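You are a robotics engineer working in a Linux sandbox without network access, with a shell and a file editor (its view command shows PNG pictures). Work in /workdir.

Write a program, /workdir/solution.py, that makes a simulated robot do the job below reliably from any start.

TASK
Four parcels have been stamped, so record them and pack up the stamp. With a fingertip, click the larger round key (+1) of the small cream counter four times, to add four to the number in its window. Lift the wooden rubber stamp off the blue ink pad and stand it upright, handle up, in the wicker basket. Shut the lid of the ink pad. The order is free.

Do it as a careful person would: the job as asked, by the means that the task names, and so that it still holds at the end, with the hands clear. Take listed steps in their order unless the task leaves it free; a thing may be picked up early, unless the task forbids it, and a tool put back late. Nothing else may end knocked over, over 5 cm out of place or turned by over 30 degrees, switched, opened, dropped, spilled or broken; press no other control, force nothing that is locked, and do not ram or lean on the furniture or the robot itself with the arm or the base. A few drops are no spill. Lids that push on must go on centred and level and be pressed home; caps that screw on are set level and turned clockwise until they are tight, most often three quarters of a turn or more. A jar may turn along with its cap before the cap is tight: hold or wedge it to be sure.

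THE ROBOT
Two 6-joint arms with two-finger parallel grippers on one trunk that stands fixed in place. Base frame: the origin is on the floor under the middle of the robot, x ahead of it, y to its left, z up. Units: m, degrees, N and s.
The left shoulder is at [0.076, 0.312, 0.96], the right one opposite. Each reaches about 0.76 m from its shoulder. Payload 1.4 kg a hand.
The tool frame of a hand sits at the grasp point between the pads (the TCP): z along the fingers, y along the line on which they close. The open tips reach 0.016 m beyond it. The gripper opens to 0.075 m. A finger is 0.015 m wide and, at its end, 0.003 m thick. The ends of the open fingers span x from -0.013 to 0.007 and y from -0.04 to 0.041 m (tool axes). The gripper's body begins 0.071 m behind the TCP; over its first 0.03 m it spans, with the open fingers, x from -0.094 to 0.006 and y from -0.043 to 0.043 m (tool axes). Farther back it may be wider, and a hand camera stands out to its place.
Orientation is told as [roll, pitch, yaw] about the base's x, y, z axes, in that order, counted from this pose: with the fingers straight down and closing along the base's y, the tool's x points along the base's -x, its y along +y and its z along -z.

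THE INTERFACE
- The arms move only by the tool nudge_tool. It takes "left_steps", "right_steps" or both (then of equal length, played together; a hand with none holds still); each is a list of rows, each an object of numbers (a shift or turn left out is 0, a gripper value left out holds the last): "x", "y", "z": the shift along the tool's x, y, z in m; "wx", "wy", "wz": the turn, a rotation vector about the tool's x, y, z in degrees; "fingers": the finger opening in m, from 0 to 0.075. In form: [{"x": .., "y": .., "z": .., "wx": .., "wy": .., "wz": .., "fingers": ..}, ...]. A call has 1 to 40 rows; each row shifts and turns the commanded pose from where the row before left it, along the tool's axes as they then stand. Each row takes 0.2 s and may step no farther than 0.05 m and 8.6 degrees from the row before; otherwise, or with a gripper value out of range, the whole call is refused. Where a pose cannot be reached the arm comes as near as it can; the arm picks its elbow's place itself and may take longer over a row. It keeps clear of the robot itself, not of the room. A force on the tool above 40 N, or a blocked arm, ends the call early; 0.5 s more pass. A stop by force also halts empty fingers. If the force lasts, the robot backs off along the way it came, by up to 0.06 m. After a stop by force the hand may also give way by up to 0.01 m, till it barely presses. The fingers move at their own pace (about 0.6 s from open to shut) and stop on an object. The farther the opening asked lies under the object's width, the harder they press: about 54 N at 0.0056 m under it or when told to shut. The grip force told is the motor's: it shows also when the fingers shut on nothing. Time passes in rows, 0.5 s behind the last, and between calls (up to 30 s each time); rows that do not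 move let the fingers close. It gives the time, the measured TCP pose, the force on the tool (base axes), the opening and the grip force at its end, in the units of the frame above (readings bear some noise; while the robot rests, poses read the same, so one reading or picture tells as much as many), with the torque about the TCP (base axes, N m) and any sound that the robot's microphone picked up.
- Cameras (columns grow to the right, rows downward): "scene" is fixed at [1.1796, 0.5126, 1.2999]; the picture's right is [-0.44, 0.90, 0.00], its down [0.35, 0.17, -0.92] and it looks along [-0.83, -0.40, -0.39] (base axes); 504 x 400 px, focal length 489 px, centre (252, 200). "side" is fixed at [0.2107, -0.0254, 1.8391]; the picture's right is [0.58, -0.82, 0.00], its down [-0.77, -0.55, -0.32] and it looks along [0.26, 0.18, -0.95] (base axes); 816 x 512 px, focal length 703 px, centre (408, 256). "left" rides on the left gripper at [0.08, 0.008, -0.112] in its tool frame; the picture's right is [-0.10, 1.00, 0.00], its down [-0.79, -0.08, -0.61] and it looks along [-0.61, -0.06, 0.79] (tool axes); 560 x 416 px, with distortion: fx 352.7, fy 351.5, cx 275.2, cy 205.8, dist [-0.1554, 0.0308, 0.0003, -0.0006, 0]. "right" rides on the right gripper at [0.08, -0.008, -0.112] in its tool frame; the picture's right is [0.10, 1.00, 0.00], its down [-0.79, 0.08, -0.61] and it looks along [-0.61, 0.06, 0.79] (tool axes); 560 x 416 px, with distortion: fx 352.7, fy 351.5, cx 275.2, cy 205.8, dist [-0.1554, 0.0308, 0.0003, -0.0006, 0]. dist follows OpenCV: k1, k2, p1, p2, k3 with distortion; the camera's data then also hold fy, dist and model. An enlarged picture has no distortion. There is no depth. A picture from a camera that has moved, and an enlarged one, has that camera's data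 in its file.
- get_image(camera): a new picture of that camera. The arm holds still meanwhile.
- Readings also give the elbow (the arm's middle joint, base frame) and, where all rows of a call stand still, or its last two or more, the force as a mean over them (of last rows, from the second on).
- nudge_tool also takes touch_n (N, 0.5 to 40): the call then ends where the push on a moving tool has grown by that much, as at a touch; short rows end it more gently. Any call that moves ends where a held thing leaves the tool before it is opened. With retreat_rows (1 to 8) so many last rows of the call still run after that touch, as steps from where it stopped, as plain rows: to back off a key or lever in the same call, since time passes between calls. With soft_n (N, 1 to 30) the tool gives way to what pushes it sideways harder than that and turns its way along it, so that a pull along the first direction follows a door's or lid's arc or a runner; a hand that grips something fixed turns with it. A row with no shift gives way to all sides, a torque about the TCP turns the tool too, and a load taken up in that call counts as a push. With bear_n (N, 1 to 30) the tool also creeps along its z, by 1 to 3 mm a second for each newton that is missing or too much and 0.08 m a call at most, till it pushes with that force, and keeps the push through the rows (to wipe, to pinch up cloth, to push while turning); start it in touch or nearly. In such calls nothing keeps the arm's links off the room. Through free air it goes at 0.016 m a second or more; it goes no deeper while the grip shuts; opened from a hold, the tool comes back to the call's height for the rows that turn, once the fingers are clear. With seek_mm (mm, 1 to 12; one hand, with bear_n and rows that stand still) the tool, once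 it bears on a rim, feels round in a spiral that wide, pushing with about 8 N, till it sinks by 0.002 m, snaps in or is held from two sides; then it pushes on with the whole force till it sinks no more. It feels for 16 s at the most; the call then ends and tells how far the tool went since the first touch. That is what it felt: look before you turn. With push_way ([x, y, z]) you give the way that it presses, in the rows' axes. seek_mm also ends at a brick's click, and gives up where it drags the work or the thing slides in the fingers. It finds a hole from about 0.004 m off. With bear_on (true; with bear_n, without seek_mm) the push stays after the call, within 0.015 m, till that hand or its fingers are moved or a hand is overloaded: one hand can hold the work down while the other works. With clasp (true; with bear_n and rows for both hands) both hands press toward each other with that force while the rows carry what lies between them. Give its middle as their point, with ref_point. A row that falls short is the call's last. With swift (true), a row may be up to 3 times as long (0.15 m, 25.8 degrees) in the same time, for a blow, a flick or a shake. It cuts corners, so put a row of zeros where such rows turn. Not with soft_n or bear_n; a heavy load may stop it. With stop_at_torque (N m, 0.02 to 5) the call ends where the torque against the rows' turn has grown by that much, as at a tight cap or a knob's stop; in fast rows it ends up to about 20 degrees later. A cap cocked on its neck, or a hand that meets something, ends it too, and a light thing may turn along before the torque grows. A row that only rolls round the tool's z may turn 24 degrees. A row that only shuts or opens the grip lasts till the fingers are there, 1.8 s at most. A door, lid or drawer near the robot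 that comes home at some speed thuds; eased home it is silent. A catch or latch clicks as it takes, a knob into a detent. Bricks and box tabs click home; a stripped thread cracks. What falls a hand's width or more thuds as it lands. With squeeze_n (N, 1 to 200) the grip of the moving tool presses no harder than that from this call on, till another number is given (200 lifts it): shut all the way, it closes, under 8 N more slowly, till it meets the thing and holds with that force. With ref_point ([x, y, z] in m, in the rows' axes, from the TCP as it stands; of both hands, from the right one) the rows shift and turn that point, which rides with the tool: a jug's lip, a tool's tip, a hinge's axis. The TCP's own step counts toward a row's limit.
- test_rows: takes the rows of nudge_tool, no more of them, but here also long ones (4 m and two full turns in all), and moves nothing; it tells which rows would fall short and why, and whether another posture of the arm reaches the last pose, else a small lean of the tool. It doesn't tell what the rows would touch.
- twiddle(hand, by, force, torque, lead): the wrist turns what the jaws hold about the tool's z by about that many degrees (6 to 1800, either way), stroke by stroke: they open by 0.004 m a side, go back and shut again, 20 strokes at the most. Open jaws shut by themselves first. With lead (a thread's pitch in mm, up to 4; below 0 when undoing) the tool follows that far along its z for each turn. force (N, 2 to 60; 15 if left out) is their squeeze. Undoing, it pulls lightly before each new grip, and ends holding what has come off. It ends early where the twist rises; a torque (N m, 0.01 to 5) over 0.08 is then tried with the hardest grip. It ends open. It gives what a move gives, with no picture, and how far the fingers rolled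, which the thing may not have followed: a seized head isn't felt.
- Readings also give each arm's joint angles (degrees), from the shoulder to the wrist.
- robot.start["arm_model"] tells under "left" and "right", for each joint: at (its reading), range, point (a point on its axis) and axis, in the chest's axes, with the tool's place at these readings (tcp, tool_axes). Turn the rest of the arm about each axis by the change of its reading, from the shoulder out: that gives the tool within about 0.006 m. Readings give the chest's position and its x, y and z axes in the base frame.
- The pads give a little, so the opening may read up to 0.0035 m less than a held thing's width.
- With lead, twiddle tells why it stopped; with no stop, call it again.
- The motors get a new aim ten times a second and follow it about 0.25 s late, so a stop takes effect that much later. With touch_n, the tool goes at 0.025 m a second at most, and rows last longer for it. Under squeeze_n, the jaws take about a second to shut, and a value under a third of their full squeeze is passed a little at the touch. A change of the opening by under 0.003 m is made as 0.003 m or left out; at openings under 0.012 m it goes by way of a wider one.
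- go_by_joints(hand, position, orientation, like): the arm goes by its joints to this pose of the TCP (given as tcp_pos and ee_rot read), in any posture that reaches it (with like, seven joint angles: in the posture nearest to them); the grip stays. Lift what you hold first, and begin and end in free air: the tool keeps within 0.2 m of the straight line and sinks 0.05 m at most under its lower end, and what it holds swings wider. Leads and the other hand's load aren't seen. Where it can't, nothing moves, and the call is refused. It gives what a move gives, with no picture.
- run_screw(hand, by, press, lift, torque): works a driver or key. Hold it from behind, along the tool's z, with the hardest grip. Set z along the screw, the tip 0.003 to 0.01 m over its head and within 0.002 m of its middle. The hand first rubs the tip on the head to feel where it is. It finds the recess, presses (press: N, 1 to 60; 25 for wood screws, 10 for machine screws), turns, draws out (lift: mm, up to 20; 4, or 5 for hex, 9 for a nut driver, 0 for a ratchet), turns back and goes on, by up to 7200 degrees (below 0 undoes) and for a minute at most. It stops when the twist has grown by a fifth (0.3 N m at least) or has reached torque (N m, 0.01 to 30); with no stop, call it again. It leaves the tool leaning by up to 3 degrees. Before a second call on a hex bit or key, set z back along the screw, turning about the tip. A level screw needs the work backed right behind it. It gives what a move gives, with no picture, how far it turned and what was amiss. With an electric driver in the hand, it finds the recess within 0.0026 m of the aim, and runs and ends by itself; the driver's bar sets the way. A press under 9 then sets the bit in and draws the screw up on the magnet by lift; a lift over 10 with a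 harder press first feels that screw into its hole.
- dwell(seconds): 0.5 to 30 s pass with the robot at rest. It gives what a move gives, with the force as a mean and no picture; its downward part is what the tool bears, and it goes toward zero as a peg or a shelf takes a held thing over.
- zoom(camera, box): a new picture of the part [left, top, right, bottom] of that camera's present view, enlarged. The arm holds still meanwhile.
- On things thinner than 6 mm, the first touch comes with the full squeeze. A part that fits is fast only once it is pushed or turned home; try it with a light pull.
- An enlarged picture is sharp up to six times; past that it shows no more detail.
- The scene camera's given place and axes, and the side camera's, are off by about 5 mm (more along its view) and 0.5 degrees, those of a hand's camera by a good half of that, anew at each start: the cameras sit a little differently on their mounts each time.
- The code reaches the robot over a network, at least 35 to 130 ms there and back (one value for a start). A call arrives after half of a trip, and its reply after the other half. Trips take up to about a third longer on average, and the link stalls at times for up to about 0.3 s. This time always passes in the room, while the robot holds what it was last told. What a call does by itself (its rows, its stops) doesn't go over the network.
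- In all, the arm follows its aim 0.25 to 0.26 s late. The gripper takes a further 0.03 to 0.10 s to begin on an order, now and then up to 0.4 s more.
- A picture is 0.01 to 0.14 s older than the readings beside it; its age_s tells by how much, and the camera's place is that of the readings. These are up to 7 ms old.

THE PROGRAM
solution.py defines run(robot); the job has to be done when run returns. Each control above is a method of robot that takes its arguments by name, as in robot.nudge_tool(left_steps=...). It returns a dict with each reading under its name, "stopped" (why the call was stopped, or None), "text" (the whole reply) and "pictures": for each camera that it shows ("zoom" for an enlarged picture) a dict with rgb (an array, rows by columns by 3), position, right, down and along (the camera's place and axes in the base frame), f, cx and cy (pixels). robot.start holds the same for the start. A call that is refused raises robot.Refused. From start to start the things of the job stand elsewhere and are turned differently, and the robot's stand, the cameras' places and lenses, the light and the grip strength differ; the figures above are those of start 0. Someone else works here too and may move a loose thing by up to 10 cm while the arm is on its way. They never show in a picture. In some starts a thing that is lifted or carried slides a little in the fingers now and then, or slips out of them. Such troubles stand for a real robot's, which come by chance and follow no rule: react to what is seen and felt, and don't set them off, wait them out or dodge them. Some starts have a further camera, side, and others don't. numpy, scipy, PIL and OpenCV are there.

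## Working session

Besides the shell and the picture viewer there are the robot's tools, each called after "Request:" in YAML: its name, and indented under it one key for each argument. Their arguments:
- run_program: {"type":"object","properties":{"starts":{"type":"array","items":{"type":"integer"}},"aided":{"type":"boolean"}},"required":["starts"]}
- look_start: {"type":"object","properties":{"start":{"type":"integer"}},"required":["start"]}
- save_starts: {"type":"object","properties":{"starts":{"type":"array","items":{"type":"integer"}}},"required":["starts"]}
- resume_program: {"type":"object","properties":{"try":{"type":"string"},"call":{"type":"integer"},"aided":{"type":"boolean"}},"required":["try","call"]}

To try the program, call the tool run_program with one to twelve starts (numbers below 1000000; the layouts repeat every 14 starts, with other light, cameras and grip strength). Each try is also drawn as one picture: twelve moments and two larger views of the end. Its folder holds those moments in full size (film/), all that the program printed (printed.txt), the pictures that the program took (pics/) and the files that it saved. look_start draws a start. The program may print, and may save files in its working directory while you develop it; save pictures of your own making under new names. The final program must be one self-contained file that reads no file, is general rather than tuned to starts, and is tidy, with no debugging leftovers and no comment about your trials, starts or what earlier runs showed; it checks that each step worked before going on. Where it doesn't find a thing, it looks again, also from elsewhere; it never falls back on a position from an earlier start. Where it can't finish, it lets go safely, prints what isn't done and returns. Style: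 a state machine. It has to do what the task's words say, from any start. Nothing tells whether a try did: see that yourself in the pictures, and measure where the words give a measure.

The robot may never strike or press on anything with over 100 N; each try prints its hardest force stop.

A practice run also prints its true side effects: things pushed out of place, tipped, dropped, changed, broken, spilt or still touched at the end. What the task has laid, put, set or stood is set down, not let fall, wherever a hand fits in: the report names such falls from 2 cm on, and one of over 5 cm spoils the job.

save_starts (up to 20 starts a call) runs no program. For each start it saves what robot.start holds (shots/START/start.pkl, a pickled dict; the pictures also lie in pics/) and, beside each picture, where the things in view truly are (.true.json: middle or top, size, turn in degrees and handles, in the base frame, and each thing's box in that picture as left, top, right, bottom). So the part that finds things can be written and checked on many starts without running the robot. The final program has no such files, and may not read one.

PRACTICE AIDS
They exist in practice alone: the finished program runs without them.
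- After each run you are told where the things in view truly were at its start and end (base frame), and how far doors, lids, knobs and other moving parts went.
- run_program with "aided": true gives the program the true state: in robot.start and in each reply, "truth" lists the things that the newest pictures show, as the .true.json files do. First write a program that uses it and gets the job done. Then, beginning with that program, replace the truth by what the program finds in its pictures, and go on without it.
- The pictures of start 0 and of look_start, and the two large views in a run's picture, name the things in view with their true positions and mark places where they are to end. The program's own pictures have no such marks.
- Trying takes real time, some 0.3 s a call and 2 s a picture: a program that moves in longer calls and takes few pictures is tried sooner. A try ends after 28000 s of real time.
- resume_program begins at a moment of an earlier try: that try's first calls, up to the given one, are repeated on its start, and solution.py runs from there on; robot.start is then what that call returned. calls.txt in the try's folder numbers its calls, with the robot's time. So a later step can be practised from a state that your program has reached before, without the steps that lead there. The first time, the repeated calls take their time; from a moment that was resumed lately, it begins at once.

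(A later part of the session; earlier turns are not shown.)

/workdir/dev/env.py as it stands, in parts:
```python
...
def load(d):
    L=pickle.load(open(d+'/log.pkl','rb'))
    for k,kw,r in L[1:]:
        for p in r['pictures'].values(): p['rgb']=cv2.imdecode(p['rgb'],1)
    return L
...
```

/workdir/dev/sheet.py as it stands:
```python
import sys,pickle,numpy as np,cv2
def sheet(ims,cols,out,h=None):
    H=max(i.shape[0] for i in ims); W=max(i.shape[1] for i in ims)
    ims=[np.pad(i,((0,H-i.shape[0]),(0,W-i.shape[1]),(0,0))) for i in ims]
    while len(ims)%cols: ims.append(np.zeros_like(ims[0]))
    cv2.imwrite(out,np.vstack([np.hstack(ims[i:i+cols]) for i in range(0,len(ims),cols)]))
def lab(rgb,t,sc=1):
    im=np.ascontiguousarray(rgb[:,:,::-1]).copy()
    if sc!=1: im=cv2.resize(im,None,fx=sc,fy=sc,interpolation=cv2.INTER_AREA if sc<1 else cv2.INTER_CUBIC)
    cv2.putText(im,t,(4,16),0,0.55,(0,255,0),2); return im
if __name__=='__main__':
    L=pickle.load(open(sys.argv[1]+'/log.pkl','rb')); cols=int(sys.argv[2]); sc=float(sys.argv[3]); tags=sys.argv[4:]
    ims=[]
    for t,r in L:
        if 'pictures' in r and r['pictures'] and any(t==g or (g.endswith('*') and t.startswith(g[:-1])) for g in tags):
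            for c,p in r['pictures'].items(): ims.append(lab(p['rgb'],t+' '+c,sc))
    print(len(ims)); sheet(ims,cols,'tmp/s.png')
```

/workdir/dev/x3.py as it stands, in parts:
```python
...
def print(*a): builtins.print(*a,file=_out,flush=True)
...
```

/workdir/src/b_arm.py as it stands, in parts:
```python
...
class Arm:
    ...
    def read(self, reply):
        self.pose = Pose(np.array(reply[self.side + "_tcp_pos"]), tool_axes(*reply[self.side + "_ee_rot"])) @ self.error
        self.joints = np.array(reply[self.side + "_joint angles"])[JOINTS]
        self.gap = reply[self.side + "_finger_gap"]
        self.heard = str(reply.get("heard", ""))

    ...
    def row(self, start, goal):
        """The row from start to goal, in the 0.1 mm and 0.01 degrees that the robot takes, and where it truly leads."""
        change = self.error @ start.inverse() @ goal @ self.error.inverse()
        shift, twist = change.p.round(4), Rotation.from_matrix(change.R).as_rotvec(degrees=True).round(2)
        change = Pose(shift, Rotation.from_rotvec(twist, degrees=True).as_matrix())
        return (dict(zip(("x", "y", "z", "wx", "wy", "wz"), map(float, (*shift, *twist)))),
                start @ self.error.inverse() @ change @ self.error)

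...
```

Request:
run_program:
  starts: [1400,2801,4202,5603,7004,8405,9806,11207,12608,14009,15410,16811]

```text
start 1400: the program ran to its end; ended at 176 s after 113 calls; force stops 0; side effects: none; picture: runs/028_start1400/film.png
truly, at the start (base frame, m): row key of the counter middle [0.542, 0.208, 0.8], slid to -0.0 (shut 0.0, open 0.002); rubber stamp middle [0.582, 0.03, 0.831], turned -90.0 degrees; work basket top [0.576, -0.178, 0.788], turned 96.0 degrees; lid of the ink pad middle [0.633, 0.03, 0.822], turned to 105.1 degrees (shut 0.0, open 180.0); work basket middle [0.576, -0.178, 0.83], turned 96.0 degrees; ink pad middle [0.582, 0.03, 0.786], turned -90.0 degrees; zero key of the counter middle [0.536, 0.184, 0.8], slid to -0.0 (shut 0.0, open 0.002)
truly, at the end (base frame, m): row key of the counter middle [0.542, 0.208, 0.8], slid to -0.0 (shut 0.0, open 0.002); rubber stamp middle [0.584, -0.184, 0.827], turned -104.0 degrees; work basket top [0.576, -0.178, 0.788], turned 96.0 degrees; lid of the ink pad middle [0.585, 0.029, 0.795], turned to -0.0 degrees (shut 0.0, open 180.0); zero key of the counter middle [0.536, 0.184, 0.8], slid to -0.0 (shut 0.0, open 0.002); row counter middle [0.56, 0.2, 0.79], turned -90.0 degrees; work basket middle [0.576, -0.178, 0.83], turned 96.0 degrees
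truly, parts that move: row key of the counter slides from 0 (shut) to 2 (open) mm: -0 at the start, -0 to 1.1 on the way, -0 at the end; lid of the ink pad turns from 0 (shut) to 180 (open) degrees: 105.1 at the start, -0 to 105.1 on the way, -0 at the end; zero key of the counter slides from 0 (shut) to 2 (open) mm: -0 at the start, -0 to -0 on the way, -0 at the end; kitchen scale tare button slides from 0 (shut) to 2 (open) mm: -0 at the start, -0 to -0 on the way, -0 at the end
SHUT_LID: a pose lies out of the left hand's reach
Done.

start 2801: the program ran to its end; ended at 142 s after 98 calls; force stops 0; side effects: none; picture: runs/028_start2801/film.png
truly, at the start (base frame, m): row key of the counter middle [0.442, 0.158, 0.8], slid to -0.0 (shut 0.0, open 0.002); rubber stamp middle [0.43, -0.116, 0.831], turned -90.0 degrees; work basket top [0.405, -0.359, 0.788], turned 74.0 degrees; lid of the ink pad middle [0.481, -0.116, 0.822], turned to 105.1 degrees (shut 0.0, open 180.0); ink pad middle [0.43, -0.116, 0.786], turned -90.0 degrees; work basket middle [0.405, -0.359, 0.83], turned 74.0 degrees; zero key of the counter middle [0.436, 0.134, 0.8], slid to -0.0 (shut 0.0, open 0.002); row counter middle [0.46, 0.15, 0.79], turned -90.0 degrees; lever of the button press middle [0.643, 0.532, 1.087], turned to -0.0 degrees (shut 0.0, open 62.0)
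truly, at the end (base frame, m): row key of the counter middle [0.441, 0.158, 0.8], slid to -0.0 (shut 0.0, open 0.002); rubber stamp middle [0.402, -0.365, 0.827], turned -126.0 degrees; work basket top [0.405, -0.359, 0.788], turned 74.0 degrees; lid of the ink pad middle [0.43, -0.116, 0.795], turned to -0.0 degrees (shut 0.0, open 180.0); work basket middle [0.405, -0.359, 0.83], turned 74.0 degrees; zero key of the counter middle [0.435, 0.134, 0.8], slid to -0.0 (shut 0.0, open 0.002); row counter middle [0.459, 0.15, 0.79], turned -90.0 degrees; ink pad middle [0.43, -0.116, 0.786], turned -90.0 degrees; lever of the button press middle [0.643, 0.532, 1.087], turned to -0.0 degrees (shut 0.0, open 62.0)
truly, parts that move: row key of the counter slides from 0 (shut) to 2 (open) mm: -0 at the start, -0 to 1 on the way, -0 at the end; lid of the ink pad turns from 0 (shut) to 180 (open) degrees: 105.1 at the start, -0 to 105.1 on the way, -0 at the end; zero key of the counter slides from 0 (shut) to 2 (open) mm: -0 at the start, -0 to -0 on the way, -0 at the end; lever of the button press turns from 0 (shut) to 62 (open) degrees: -0 at the start, -0 to -0 on the way, -0 at the end; kitchen scale tare button slides from 0 (shut) to 2 (open) mm: -0 at the start, -0 to -0 on the way, -0 at the end
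Done.

start 4202: the program ran to its end; ended at 137 s after 99 calls; force stops 0; side effects: none; picture: runs/028_start4202/film.png
truly, at the start (base frame, m): row key of the counter middle [0.442, 0.258, 0.8], slid to -0.0 (shut 0.0, open 0.002); rubber stamp middle [0.43, -0.104, 0.831], turned -90.0 degrees; work basket top [0.442, -0.358, 0.788], turned -143.0 degrees; lid of the ink pad middle [0.481, -0.104, 0.822], turned to 105.1 degrees (shut 0.0, open 180.0); ink pad middle [0.43, -0.104, 0.786], turned -90.0 degrees; work basket middle [0.442, -0.358, 0.83], turned -143.0 degrees; zero key of the counter middle [0.436, 0.234, 0.8], slid to -0.0 (shut 0.0, open 0.002); row counter middle [0.46, 0.25, 0.79], turned -90.0 degrees
truly, at the end (base frame, m): row key of the counter middle [0.442, 0.258, 0.8], slid to -0.0 (shut 0.0, open 0.002); rubber stamp middle [0.442, -0.358, 0.827], turned -157.0 degrees; work basket top [0.442, -0.358, 0.788], turned -143.0 degrees; lid of the ink pad middle [0.43, -0.104, 0.795], turned to -0.0 degrees (shut 0.0, open 180.0); work basket middle [0.442, -0.358, 0.83], turned -143.0 degrees; zero key of the counter middle [0.436, 0.234, 0.8], slid to -0.0 (shut 0.0, open 0.002); row counter middle [0.46, 0.25, 0.79], turned -90.0 degrees; ink pad middle [0.43, -0.104, 0.786], turned -90.0 degrees; lever of the button press middle [0.643, 0.632, 1.087], turned to -0.0 degrees (shut 0.0, open 62.0)
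truly, parts that move: row key of the counter slides from 0 (shut) to 2 (open) mm: -0 at the start, -0 to 1.2 on the way, -0 at the end; lid of the ink pad turns from 0 (shut) to 180 (open) degrees: 105.1 at the start, -0 to 105.1 on the way, -0 at the end; zero key of the counter slides from 0 (shut) to 2 (open) mm: -0 at the start, -0 to -0 on the way, -0 at the end; lever of the button press turns from 0 (shut) to 62 (open) degrees: -0 at the start, -0 to -0 on the way, -0 at the end; kitchen scale tare button slides from 0 (shut) to 2 (open) mm: -0 at the start, -0 to -0 on the way, -0 at the end
Done.

start 5603: the program ran to its end; ended at 256 s after 149 calls; force stops 0; side effects: stamp tipped; picture: runs/028_start5603/film.png
truly, at the start (base frame, m): row key of the counter middle [0.442, 0.208, 0.8], slid to -0.0 (shut 0.0, open 0.002); rubber stamp middle [0.509, 0.03, 0.831], turned -90.0 degrees; work basket top [0.462, -0.176, 0.788], turned -152.0 degrees; lid of the ink pad middle [0.56, 0.03, 0.822], turned to 105.1 degrees (shut 0.0, open 180.0); zero key of the counter middle [0.436, 0.184, 0.8], slid to -0.0 (shut 0.0, open 0.002); row counter middle [0.46, 0.2, 0.79], turned -90.0 degrees; work basket middle [0.462, -0.176, 0.83], turned -152.0 degrees; ink pad middle [0.509, 0.03, 0.786], turned -90.0 degrees
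truly, at the end (base frame, m): row key of the counter middle [0.442, 0.208, 0.8], slid to -0.0 (shut 0.0, open 0.002); rubber stamp middle [0.442, -0.15, 0.823], turned -130.0 degrees; work basket top [0.462, -0.176, 0.788], turned -152.0 degrees; lid of the ink pad middle [0.508, 0.031, 0.795], turned to -0.0 degrees (shut 0.0, open 180.0); zero key of the counter middle [0.436, 0.184, 0.8], slid to -0.0 (shut 0.0, open 0.002); work basket middle [0.462, -0.176, 0.83], turned -152.0 degrees; row counter middle [0.46, 0.2, 0.79], turned -90.0 degrees; lever of the button press middle [0.643, 0.582, 1.087], turned to -0.0 degrees (shut 0.0, open 62.0)
truly, parts that move: row key of the counter slides from 0 (shut) to 2 (open) mm: -0 at the start, -0 to 1.1 on the way, -0 at the end; lid of the ink pad turns from 0 (shut) to 180 (open) degrees: 105.1 at the start, -0 to 105.1 on the way, -0 at the end; zero key of the counter slides from 0 (shut) to 2 (open) mm: -0 at the start, -0 to -0 on the way, -0 at the end; lever of the button press turns from 0 (shut) to 62 (open) degrees: -0 at the start, -0 to -0 on the way, -0 at the end; kitchen scale tare button slides from 0 (shut) to 2 (open) mm: -0 at the start, -0 to -0 on the way, -0 at the end; ram of the button press slides from 0 (shut) to 48 (open) mm: 0 at the start, 0 to 0 on the way, 0 at the end
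SET_STAMP: the right hand did not get there: stopped in row 3 (right hand): the held thing left the tool; the commanded pose is now the measured one
CHECK_STAMP: the stamp is nowhere to be seen
Not done: the stamp does not stand in the basket.

start 7004: the program ran to its end; ended at 155 s after 103 calls; force stops 0; side effects: none; picture: runs/028_start7004/film.png
truly, at the start (base frame, m): row key of the counter middle [0.492, 0.258, 0.8], slid to -0.0 (shut 0.0, open 0.002); rubber stamp middle [0.48, 0.029, 0.831], turned -90.0 degrees; work basket top [0.556, -0.191, 0.788], turned 2.0 degrees; lid of the ink pad middle [0.531, 0.029, 0.822], turned to 105.1 degrees (shut 0.0, open 180.0); ink pad middle [0.48, 0.029, 0.786], turned -90.0 degrees; work basket middle [0.556, -0.191, 0.83], turned 2.0 degrees; zero key of the counter middle [0.486, 0.234, 0.8], slid to -0.0 (shut 0.0, open 0.002); row counter middle [0.51, 0.25, 0.79], turned -90.0 degrees
truly, at the end (base frame, m): row key of the counter middle [0.492, 0.258, 0.8], slid to -0.0 (shut 0.0, open 0.002); rubber stamp middle [0.559, -0.183, 0.827], turned -83.0 degrees; work basket top [0.556, -0.191, 0.788], turned 2.0 degrees; lid of the ink pad middle [0.479, 0.029, 0.795], turned to -0.0 degrees (shut 0.0, open 180.0); zero key of the counter middle [0.486, 0.234, 0.8], slid to -0.0 (shut 0.0, open 0.002); row counter middle [0.51, 0.25, 0.79], turned -90.0 degrees; work basket middle [0.556, -0.191, 0.83], turned 2.0 degrees
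truly, parts that move: row key of the counter slides from 0 (shut) to 2 (open) mm: -0 at the start, -0 to 1.2 on the way, -0 at the end; lid of the ink pad turns from 0 (shut) to 180 (open) degrees: 105.1 at the start, -0 to 105.1 on the way, -0 at the end; zero key of the counter slides from 0 (shut) to 2 (open) mm: -0 at the start, -0 to -0 on the way, -0 at the end
Done.

start 8405: the program ran to its end; ended at 152 s after 105 calls; force stops 0; side effects: none; picture: runs/028_start8405/film.png
truly, at the start (base frame, m): row key of the counter middle [0.492, 0.208, 0.8], slid to -0.0 (shut 0.0, open 0.002); rubber stamp middle [0.449, 0.03, 0.831], turned -90.0 degrees; work basket top [0.431, -0.175, 0.788], turned 90.0 degrees; lid of the ink pad middle [0.5, 0.03, 0.822], turned to 105.1 degrees (shut 0.0, open 180.0); work basket middle [0.431, -0.175, 0.83], turned 90.0 degrees; zero key of the counter middle [0.486, 0.184, 0.8], slid to -0.0 (shut 0.0, open 0.002); ink pad middle [0.449, 0.03, 0.786], turned -90.0 degrees; row counter middle [0.51, 0.2, 0.79], turned -90.0 degrees
truly, at the end (base frame, m): row key of the counter middle [0.492, 0.208, 0.8], slid to -0.0 (shut 0.0, open 0.002); rubber stamp middle [0.434, -0.182, 0.827], turned -112.0 degrees; work basket top [0.431, -0.175, 0.788], turned 90.0 degrees; lid of the ink pad middle [0.449, 0.029, 0.795], turned to -0.0 degrees (shut 0.0, open 180.0); work basket middle [0.431, -0.175, 0.83], turned 90.0 degrees; zero key of the counter middle [0.486, 0.184, 0.8], slid to -0.0 (shut 0.0, open 0.002); row counter middle [0.51, 0.2, 0.79], turned -90.0 degrees
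truly, parts that move: row key of the counter slides from 0 (shut) to 2 (open) mm: -0 at the start, -0 to 0.9 on the way, -0 at the end; lid of the ink pad turns from 0 (shut) to 180 (open) degrees: 105.1 at the start, -0 to 105.1 on the way, -0 at the end; zero key of the counter slides from 0 (shut) to 2 (open) mm: -0 at the start, -0 to -0 on the way, -0 at the end
Done.

start 9806: the program ran to its end; ended at 140 s after 96 calls; force stops 0; side effects: none; picture: runs/028_start9806/film.png
truly, at the start (base frame, m): row key of the counter middle [0.492, 0.208, 0.8], slid to -0.0 (shut 0.0, open 0.002); rubber stamp middle [0.48, -0.082, 0.831], turned -90.0 degrees; work basket top [0.537, -0.363, 0.788], turned 150.0 degrees; lid of the ink pad middle [0.531, -0.082, 0.822], turned to 105.1 degrees (shut 0.0, open 180.0); ink pad middle [0.48, -0.082, 0.786], turned -90.0 degrees; zero key of the counter middle [0.486, 0.184, 0.8], slid to -0.0 (shut 0.0, open 0.002); row counter middle [0.51, 0.2, 0.79], turned -90.0 degrees; work basket middle [0.537, -0.363, 0.83], turned 150.0 degrees
truly, at the end (base frame, m): row key of the counter middle [0.492, 0.208, 0.8], slid to -0.0 (shut 0.0, open 0.002); rubber stamp middle [0.533, -0.367, 0.827], turned -110.0 degrees; work basket top [0.537, -0.363, 0.788], turned 150.0 degrees; lid of the ink pad middle [0.479, -0.083, 0.795], turned to -0.0 degrees (shut 0.0, open 180.0); work basket middle [0.537, -0.363, 0.83], turned 150.0 degrees; zero key of the counter middle [0.486, 0.184, 0.8], slid to -0.0 (shut 0.0, open 0.002); row counter middle [0.51, 0.2, 0.79], turned -90.0 degrees; ink pad middle [0.479, -0.083, 0.786], turned -91.0 degrees
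truly, parts that move: row key of the counter slides from 0 (shut) to 2 (open) mm: -0 at the start, -0 to 0.8 on the way, -0 at the end; lid of the ink pad turns from 0 (shut) to 180 (open) degrees: 105.1 at the start, -0 to 105.1 on the way, -0 at the end; zero key of the counter slides from 0 (shut) to 2 (open) mm: -0 at the start, -0 to -0 on the way, -0 at the end; kitchen scale tare button slides from 0 (shut) to 2 (open) mm: -0 at the start, -0 to -0 on the way, -0 at the end
Done.

start 11207: the program ran to its end; ended at 149 s after 98 calls; force stops 0; side effects: none; picture: runs/028_start11207/film.png
truly, at the start (base frame, m): row key of the counter middle [0.442, 0.258, 0.8], slid to -0.0 (shut 0.0, open 0.002); rubber stamp middle [0.43, -0.016, 0.831], turned -90.0 degrees; work basket top [0.427, -0.334, 0.788], turned 94.0 degrees; lid of the ink pad middle [0.481, -0.016, 0.822], turned to 105.1 degrees (shut 0.0, open 180.0); ink pad middle [0.43, -0.016, 0.786], turned -90.0 degrees; work basket middle [0.427, -0.334, 0.83], turned 94.0 degrees; zero key of the counter middle [0.436, 0.234, 0.8], slid to -0.0 (shut 0.0, open 0.002); row counter middle [0.46, 0.25, 0.79], turned -90.0 degrees
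truly, at the end (base frame, m): row key of the counter middle [0.44, 0.258, 0.8], slid to -0.0 (shut 0.0, open 0.002); rubber stamp middle [0.42, -0.338, 0.827], turned -132.0 degrees; work basket top [0.427, -0.334, 0.788], turned 94.0 degrees; lid of the ink pad middle [0.428, -0.017, 0.795], turned to -0.0 degrees (shut 0.0, open 180.0); work basket middle [0.427, -0.334, 0.83], turned 94.0 degrees; zero key of the counter middle [0.434, 0.234, 0.8], slid to -0.0 (shut 0.0, open 0.002); row counter middle [0.458, 0.25, 0.79], turned -90.0 degrees
truly, parts that move: row key of the counter slides from 0 (shut) to 2 (open) mm: -0 at the start, -0 to 1.2 on the way, -0 at the end; lid of the ink pad turns from 0 (shut) to 180 (open) degrees: 105.1 at the start, -0 to 105.2 on the way, -0 at the end; zero key of the counter slides from 0 (shut) to 2 (open) mm: -0 at the start, -0 to -0 on the way, -0 at the end; lever of the button press turns from 0 (shut) to 62 (open) degrees: -0 at the start, -0 to -0 on the way, -0 at the end; kitchen scale tare button slides from 0 (shut) to 2 (open) mm: -0 at the start, -0 to -0 on the way, -0 at the end
Done.

start 12608: the program ran to its end; ended at 160 s after 104 calls; force stops 0; side effects: none; picture: runs/028_start12608/film.png
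truly, at the start (base frame, m): row key of the counter middle [0.492, 0.208, 0.8], slid to -0.0 (shut 0.0, open 0.002); rubber stamp middle [0.48, -0.125, 0.831], turned -90.0 degrees; work basket top [0.513, -0.512, 0.788], turned 110.0 degrees; lid of the ink pad middle [0.531, -0.125, 0.822], turned to 105.1 degrees (shut 0.0, open 180.0); zero key of the counter middle [0.486, 0.184, 0.8], slid to -0.0 (shut 0.0, open 0.002); row counter middle [0.51, 0.2, 0.79], turned -90.0 degrees; ink pad middle [0.48, -0.125, 0.786], turned -90.0 degrees; work basket middle [0.513, -0.512, 0.83], turned 110.0 degrees
truly, at the end (base frame, m): row key of the counter middle [0.492, 0.208, 0.8], slid to -0.0 (shut 0.0, open 0.002); rubber stamp middle [0.508, -0.514, 0.827], turned -140.0 degrees; work basket top [0.513, -0.512, 0.788], turned 110.0 degrees; lid of the ink pad middle [0.479, -0.125, 0.795], turned to -0.0 degrees (shut 0.0, open 180.0); work basket middle [0.513, -0.512, 0.83], turned 110.0 degrees; zero key of the counter middle [0.486, 0.184, 0.8], slid to -0.0 (shut 0.0, open 0.002); row counter middle [0.51, 0.2, 0.79], turned -90.0 degrees; ink pad middle [0.479, -0.125, 0.786], turned -91.0 degrees
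truly, parts that move: row key of the counter slides from 0 (shut) to 2 (open) mm: -0 at the start, -0 to 1.2 on the way, -0 at the end; lid of the ink pad turns from 0 (shut) to 180 (open) degrees: 105.1 at the start, -0 to 105.1 on the way, -0 at the end; zero key of the counter slides from 0 (shut) to 2 (open) mm: -0 at the start, -0 to -0 on the way, -0 at the end; kitchen scale tare button slides from 0 (shut) to 2 (open) mm: -0 at the start, -0 to -0 on the way, -0 at the end
Done.

start 14009: the program ran to its end; ended at 151 s after 102 calls; force stops 0; side effects: none; picture: runs/028_start14009/film.png
truly, at the start (base frame, m): row key of the counter middle [0.492, 0.158, 0.8], slid to -0.0 (shut 0.0, open 0.002); rubber stamp middle [0.508, -0.02, 0.831], turned -90.0 degrees; work basket top [0.514, -0.266, 0.788], turned -61.0 degrees; lid of the ink pad middle [0.559, -0.02, 0.822], turned to 105.1 degrees (shut 0.0, open 180.0); work basket middle [0.514, -0.266, 0.83], turned -61.0 degrees; ink pad middle [0.508, -0.02, 0.786], turned -90.0 degrees; zero key of the counter middle [0.486, 0.134, 0.8], slid to -0.0 (shut 0.0, open 0.002); lever of the button press middle [0.693, 0.532, 1.087], turned to -0.0 degrees (shut 0.0, open 62.0); row counter middle [0.51, 0.15, 0.79], turned -90.0 degrees
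truly, at the end (base frame, m): row key of the counter middle [0.492, 0.158, 0.8], slid to -0.0 (shut 0.0, open 0.002); rubber stamp middle [0.517, -0.27, 0.827], turned -89.0 degrees; work basket top [0.514, -0.266, 0.788], turned -61.0 degrees; lid of the ink pad middle [0.508, -0.02, 0.795], turned to -0.0 degrees (shut 0.0, open 180.0); work basket middle [0.514, -0.266, 0.83], turned -61.0 degrees; zero key of the counter middle [0.486, 0.134, 0.8], slid to -0.0 (shut 0.0, open 0.002); row counter middle [0.51, 0.15, 0.79], turned -90.0 degrees; lever of the button press middle [0.693, 0.532, 1.087], turned to -0.0 degrees (shut 0.0, open 62.0)
truly, parts that move: row key of the counter slides from 0 (shut) to 2 (open) mm: -0 at the start, -0 to 1 on the way, -0 at the end; lid of the ink pad turns from 0 (shut) to 180 (open) degrees: 105.1 at the start, -0 to 105.1 on the way, -0 at the end; zero key of the counter slides from 0 (shut) to 2 (open) mm: -0 at the start, -0 to -0 on the way, -0 at the end; lever of the button press turns from 0 (shut) to 62 (open) degrees: -0 at the start, -0 to -0 on the way, -0 at the end; kitchen scale tare button slides from 0 (shut) to 2 (open) mm: -0 at the start, -0 to -0 on the way, -0 at the end
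Done.

start 15410: the program ran to its end; ended at 163 s after 114 calls; force stops 0; side effects: none; picture: runs/028_start15410/film.png
truly, at the start (base frame, m): row key of the counter middle [0.492, 0.208, 0.8], slid to -0.0 (shut 0.0, open 0.002); rubber stamp middle [0.48, 0.068, 0.831], turned -90.0 degrees; work basket top [0.508, -0.299, 0.788], turned 42.0 degrees; lid of the ink pad middle [0.531, 0.068, 0.822], turned to 105.1 degrees (shut 0.0, open 180.0); ink pad middle [0.48, 0.068, 0.786], turned -90.0 degrees; work basket middle [0.508, -0.299, 0.83], turned 42.0 degrees; zero key of the counter middle [0.486, 0.184, 0.8], slid to -0.0 (shut 0.0, open 0.002); row counter middle [0.51, 0.2, 0.79], turned -90.0 degrees
truly, at the end (base frame, m): row key of the counter middle [0.491, 0.208, 0.8], slid to -0.0 (shut 0.0, open 0.002); rubber stamp middle [0.502, -0.301, 0.827], turned -153.0 degrees; work basket top [0.508, -0.299, 0.788], turned 42.0 degrees; lid of the ink pad middle [0.48, 0.067, 0.795], turned to -0.0 degrees (shut 0.0, open 180.0); work basket middle [0.508, -0.299, 0.83], turned 42.0 degrees; zero key of the counter middle [0.485, 0.184, 0.8], slid to -0.0 (shut 0.0, open 0.002); row counter middle [0.509, 0.2, 0.79], turned -90.0 degrees; ink pad middle [0.48, 0.067, 0.786], turned -90.0 degrees
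truly, parts that move: row key of the counter slides from 0 (shut) to 2 (open) mm: -0 at the start, -0 to 1 on the way, -0 at the end; lid of the ink pad turns from 0 (shut) to 180 (open) degrees: 105.1 at the start, -0 to 105.1 on the way, -0 at the end; zero key of the counter slides from 0 (shut) to 2 (open) mm: -0 at the start, -0 to -0 on the way, -0 at the end; kitchen scale tare button slides from 0 (shut) to 2 (open) mm: -0 at the start, -0 to -0 on the way, -0 at the end
Done.

start 16811: the program ran to its end; ended at 169 s after 121 calls; force stops 0; side effects: none; picture: runs/028_start16811/film.png
truly, at the start (base frame, m): row key of the counter middle [0.542, 0.158, 0.8], slid to -0.0 (shut 0.0, open 0.002); rubber stamp middle [0.53, 0.053, 0.831], turned -90.0 degrees; work basket top [0.628, -0.212, 0.788], turned -80.0 degrees; lid of the ink pad middle [0.581, 0.053, 0.822], turned to 105.1 degrees (shut 0.0, open 180.0); ink pad middle [0.53, 0.053, 0.786], turned -90.0 degrees; zero key of the counter middle [0.536, 0.134, 0.8], slid to -0.0 (shut 0.0, open 0.002); work basket middle [0.628, -0.212, 0.83], turned -80.0 degrees
truly, at the end (base frame, m): row key of the counter middle [0.542, 0.158, 0.8], slid to -0.0 (shut 0.0, open 0.002); rubber stamp middle [0.628, -0.208, 0.827], turned -119.0 degrees; work basket top [0.628, -0.212, 0.788], turned -80.0 degrees; lid of the ink pad middle [0.529, 0.053, 0.795], turned to -0.0 degrees (shut 0.0, open 180.0); zero key of the counter middle [0.536, 0.134, 0.8], slid to -0.0 (shut 0.0, open 0.002); work basket middle [0.628, -0.212, 0.83], turned -80.0 degrees; row counter middle [0.56, 0.15, 0.79], turned -90.0 degrees
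truly, parts that move: row key of the counter slides from 0 (shut) to 2 (open) mm: -0 at the start, -0 to 1.1 on the way, -0 at the end; lid of the ink pad turns from 0 (shut) to 180 (open) degrees: 105.1 at the start, -0 to 105.1 on the way, -0 at the end; zero key of the counter slides from 0 (shut) to 2 (open) mm: -0 at the start, -0 to -0 on the way, -0 at the end
Done.
```

```bash
cd /workdir; sed -n '/^GRIP/,/^CHECK_STAMP/p' runs/028_start5603/notes.txt | cut -c1-170; cat > dev/q12.py <<'EOF'
exec(open('dev/env.py').read())
d=sys.argv[1]; lo,hi=map(int,sys.argv[2:4]); L=load(d); ims=[]
for i,(k,kw,r) in enumerate(L):
    if lo<=i<=hi:
        if 'right_tcp_pos' in r: print(i,k,len(kw.get('right_steps',[])),r['t'],r['right_tcp_pos'],r['right_ee_rot'],r['right_contact_force'],r['right_finger_gap'],r['right_gripper_force'],r.get('heard'))
        for c,p in r['pictures'].items(): ims.append(lab(p['rgb'],f'{i} {c}',.65))
        if r.get('stopped'): print([ {a:b for a,b in row.items() if abs(b)>0} for row in kw['right_steps']])
sheet(ims[:8],4,'tmp/s.png')
EOF
python3 dev/q12.py runs/028_start5603 17 36
```

```text
GRIP_STAMP call 12 t 23.2 cpu 4.9
  14 r stamp sup 0.88 [515.7  36.5 792. ] yaw 7  err [-0.3 -0.  -0.9] [-1.3 -0.7  0.5] grip-knob [ -4.5   5.1 -56.4]
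  20 r stamp sup 0.94 [517.   36.2 792. ] yaw 6  err [-0.1  0.  -0.5] [-1.7 -1.2  0.7] grip-knob [-0.3  2.5 -0.3]
  23 hold knob [-4.6 -2.7 -1. ] axis [-22.9  -1.8 -52.5] gap 0.0294 sups []
CARRY_STAMP call 23 t 35.5 cpu 6.2
   spot [-0. 10.  8.] yaw -40 space 22
  25 hold knob [-5.1 -2.7 -0.8] axis [-23.   -1.7 -52.4] gap 0.0294 sups []
  25 r basket sup 0.91 [ 467.4 -170.6  780. ] yaw -144  err [-0.1  0.  -0.5] [-1.7 -1.2  0.7] 
SET_STAMP call 25 t 39.3 cpu 6.7
   spot [ 0. 10.  8.] yaw -41 space 24
   STOP 27 stopped in row 3 (right hand): the held thing left the tool; the commanded pose is now the measured one
  TROUBLE the right hand did not get there: stopped in row 3 (right hand): the held thing left the tool; the commanded pose is now the measured one []
FIND_BASKET call 29 t 47.1 cpu 6.8
  31 r basket sup 0.88 [ 458.9 -159.   780. ] yaw -145  err [-0.1  0.  -0.5] [-1.7 -1.2  0.7] 
FIND_STAMP call 31 t 49.3 cpu 7.1
  33 r pad sup 0.98 [504.   36.7 780. ] yaw 7 lid 104.8 err [ 0.   0.  -0.2] [-1.1  0.6  0.4] 
  33 stamp NOT SEEN [0.0, 0.0, 0.52, 0.54, 0.36, 0.53]
CHECK_STAMP call 33 t 52.9 cpu 7.8
17 nudge_tool 1 28.9 [0.5146, 0.0339, 0.843] [-1.7, -24.4, 37.6] [6.2, 5.2, 0.9] 0.0579 0.0 None
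18 nudge_tool 1 29.7 [0.5131, 0.031, 0.8428] [-1.6, -23.6, 37.3] [-7.4, -3.6, -1.6] 0.0579 0.1 None
19 nudge_tool 1 30.5 [0.5136, 0.0341, 0.8455] [-1.6, -24.3, 37.4] [-2.4, -0.4, -1.0] 0.0579 0.1 None
21 nudge_tool 1 32.9 [0.5139, 0.0345, 0.85] [-1.5, -24.5, 37.2] [-5.3, -3.6, -1.2] 0.0294 27.0 None
22 nudge_tool 10 35.5 [0.5161, 0.0319, 0.9659] [-1.9, -32.5, 37.5] [-4.2, -3.1, -3.5] 0.0294 27.8 None
24 nudge_tool 14 39.3 [0.4029, -0.1465, 0.9756] [-4.2, -21.8, -9.3] [5.4, 4.4, 2.6] 0.0294 27.0 None
26 nudge_tool 8 41.9 [0.4678, -0.1764, 0.9204] [-3.9, -22.8, -11.7] [-0.9, 0.0, 1.8] 0.0294 27.5 None
27 nudge_tool 3 43.4 [0.4693, -0.1752, 0.8624] [-3.9, -22.7, -11.8] [-0.9, 0.0, 0.5] 0.0165 0.1 None
[{'x': 0.0075, 'y': 0.0009, 'z': 0.0171, 'wx': 0.06, 'wy': 0.17, 'wz': -0.05}, {'x': 0.0075, 'y': 0.0009, 'z': 0.0171, 'wx': 0.06, 'wy': 0.18, 'wz': -0.06}, {'x': 0.0074, 'y': 0.0009, 'z': 0.0172, 'wx': 0.06, 'wy': 0.17, 'wz': -0.05}]
28 dwell 0 45.0 [0.4693, -0.1749, 0.8627] [-3.8, -22.8, -11.7] [0.1, 0.7, -0.4] 0.0 42.3 None
29 nudge_tool 7 47.1 [0.4549, -0.1719, 0.9737] [-4.0, -22.0, -11.6] [-4.3, -3.0, -3.3] 0.0 42.5 None
30 nudge_tool 8 49.3 [0.3476, -0.2124, 1.0371] [-1.9, -14.2, 18.2] [3.7, 2.3, 2.7] 0.0 42.2 None
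32 nudge_tool 13 52.9 [0.4684, 0.0037, 0.9459] [-1.7, -18.9, 37.4] [-10.2, -8.8, -3.5] 0.0 42.7 None
34 nudge_tool 12 56.5 [0.4471, -0.1851, 0.9419] [-1.5, -15.0, 17.3] [-2.2, 0.3, -1.5] 0.0 42.7 None
36 nudge_tool 6 63.9 [0.3573, -0.2121, 1.0267] [-1.5, -15.8, 17.3] [4.0, 2.1, 3.2] 0.0 42.4 None
```

View /workdir/tmp/s.png

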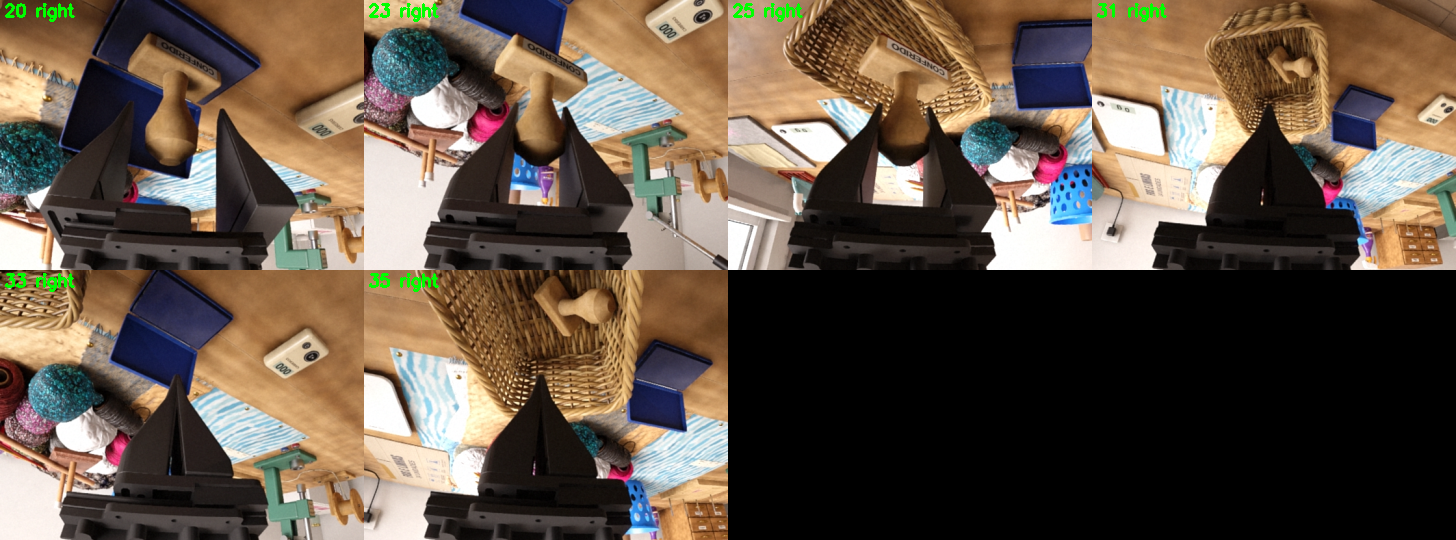

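```bash
cd /workdir; cp -r src tmp/src028; sed -n '/^CHECK_LID/,/^FIND_COUNTER/p' runs/028_start1400/notes.txt | cut -c1-150; python3 - <<'EOF'
exec(open('dev/env.py').read())
L=load('runs/028_start1400')
m=L[0][2]['arm_model']['right']; print(m['range'],m['at'])
for i,(k,kw,r) in enumerate(L):
    if 40<i<56 and 'left_tcp_pos' in r: print(i,len(kw.get('left_steps',[])),r['left_tcp_pos'],r['left_ee_rot'],r['left_joint angles'])
EOF
```

```text
CHECK_LID call 35 t 60.2 cpu 8.0
  38 l pad sup 1.00 [579.2  28.5 780. ] yaw -1 lid 105.2 err [1.  0.1 2. ] [-1.2  1.7  0.5] 
SHUT_LID call 38 t 70.0 cpu 8.3
   plan left [ 45.  -23.1  35. ]
  41 l pad sup 1.00 [585.   33.9 780. ] yaw -2 lid 106.0 err [1.8 0.1 2.7] [-1.5  1.8  0.9] 
CHECK_LID call 45 t 89.4 cpu 11.5
  47 l pad sup 0.91 [582.   28.5 780. ] yaw -0 lid 58.7 err [1.6 0.1 2.4] [-1.4  0.8  0.8] 
SHUT_LID call 47 t 92.1 cpu 11.8
   plan left [ 30. -23.  35.]
  50 l pad sup 0.85 [596.7  31.2 780. ] yaw -1 lid 55.4 err [ 0.7 -0.   0.8] [-2.3 -0.9  1.4] 
  TROUBLE a pose lies out of the left hand's reach []
CHECK_LID call 52 t 100.5 cpu 14.7
  54 l pad sup 0.88 [584.4  29.  780. ] yaw -1 lid 58.4 err [2.2 0.1 3.7] [-1.9  0.3  1.2] 
SHUT_LID call 54 t 102.1 cpu 14.9
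   plan left [ 35.  -25.9   0. ]
  57 l pad sup 0.95 [592.4  29.5 780. ] yaw -1 lid 56.2 err [1.9 0.1 3.3] [-2.3 -0.4  1.5] 
   heard 60 thud
CHECK_LID call 64 t 118.5 cpu 17.1
  66 l pad sup 1.00 [586.4  27.4 780. ] yaw -0 lid -0.2 err [1.4 0.1 2.3] [-1.   0.7  0.8] 
FIND_COUNTER call 66 t 121.0 cpu 17.3
[[-148.0, 173.0], [-88.0, 118.0], [0.0, 0.0], [2.0, 175.0], [-88.0, 88.0], [2.0, 178.0], [-118.0, 118.0]] [42.1, 13.61, 0.0, 78.53, 87.65, 90.25, 41.98]
42 1 [0.6607, 0.0697, 0.8999] [-2.3, -46.5, -21.7] [20.2, 59.5, 0.0, 43.6, 30.5, 86.6, -1.1]
43 5 [0.6826, 0.059, 0.8524] [-2.2, -46.2, -21.8] [20.4, 73.5, 0.0, 26.8, 33.6, 86.7, -1.0]
44 22 [0.5957, 0.067, 0.8639] [-2.4, -46.5, -21.6] [23.0, 44.1, 0.0, 80.1, 9.3, 88.7, 1.0]
45 2 [0.5941, 0.0676, 0.9058] [-2.4, -46.0, -21.7] [23.0, 41.2, 0.0, 75.0, 17.9, 88.6, 0.9]
46 10 [0.5351, 0.0603, 0.9437] [-1.8, -27.2, -25.6] [26.3, 46.5, 0.0, 49.2, 57.1, 88.5, 0.6]
48 1 [0.5351, 0.0601, 0.9439] [-1.9, -27.3, -25.6] [26.3, 46.5, 0.0, 49.2, 57.1, 88.4, 0.6]
49 4 [0.5899, 0.0693, 0.9214] [-1.9, -31.3, -22.3] [23.1, 57.9, 0.0, 34.6, 56.2, 88.5, 0.7]
51 0 [0.5899, 0.0694, 0.921] [-1.9, -31.2, -22.3] [23.1, 57.9, 0.0, 34.6, 56.2, 88.5, 0.7]
52 4 [0.5756, 0.0758, 0.9828] [-2.1, -33.6, -22.0] [23.0, 52.1, 0.0, 32.0, 62.2, 88.4, 0.8]
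53 5 [0.5378, 0.0618, 0.9286] [-3.0, -25.6, -24.7] [25.6, 48.9, 0.0, 47.9, 57.5, 87.5, 0.9]
55 1 [0.5378, 0.0617, 0.9289] [-3.0, -25.7, -24.7] [25.6, 48.9, 0.0, 47.9, 57.5, 87.4, 0.9]
```

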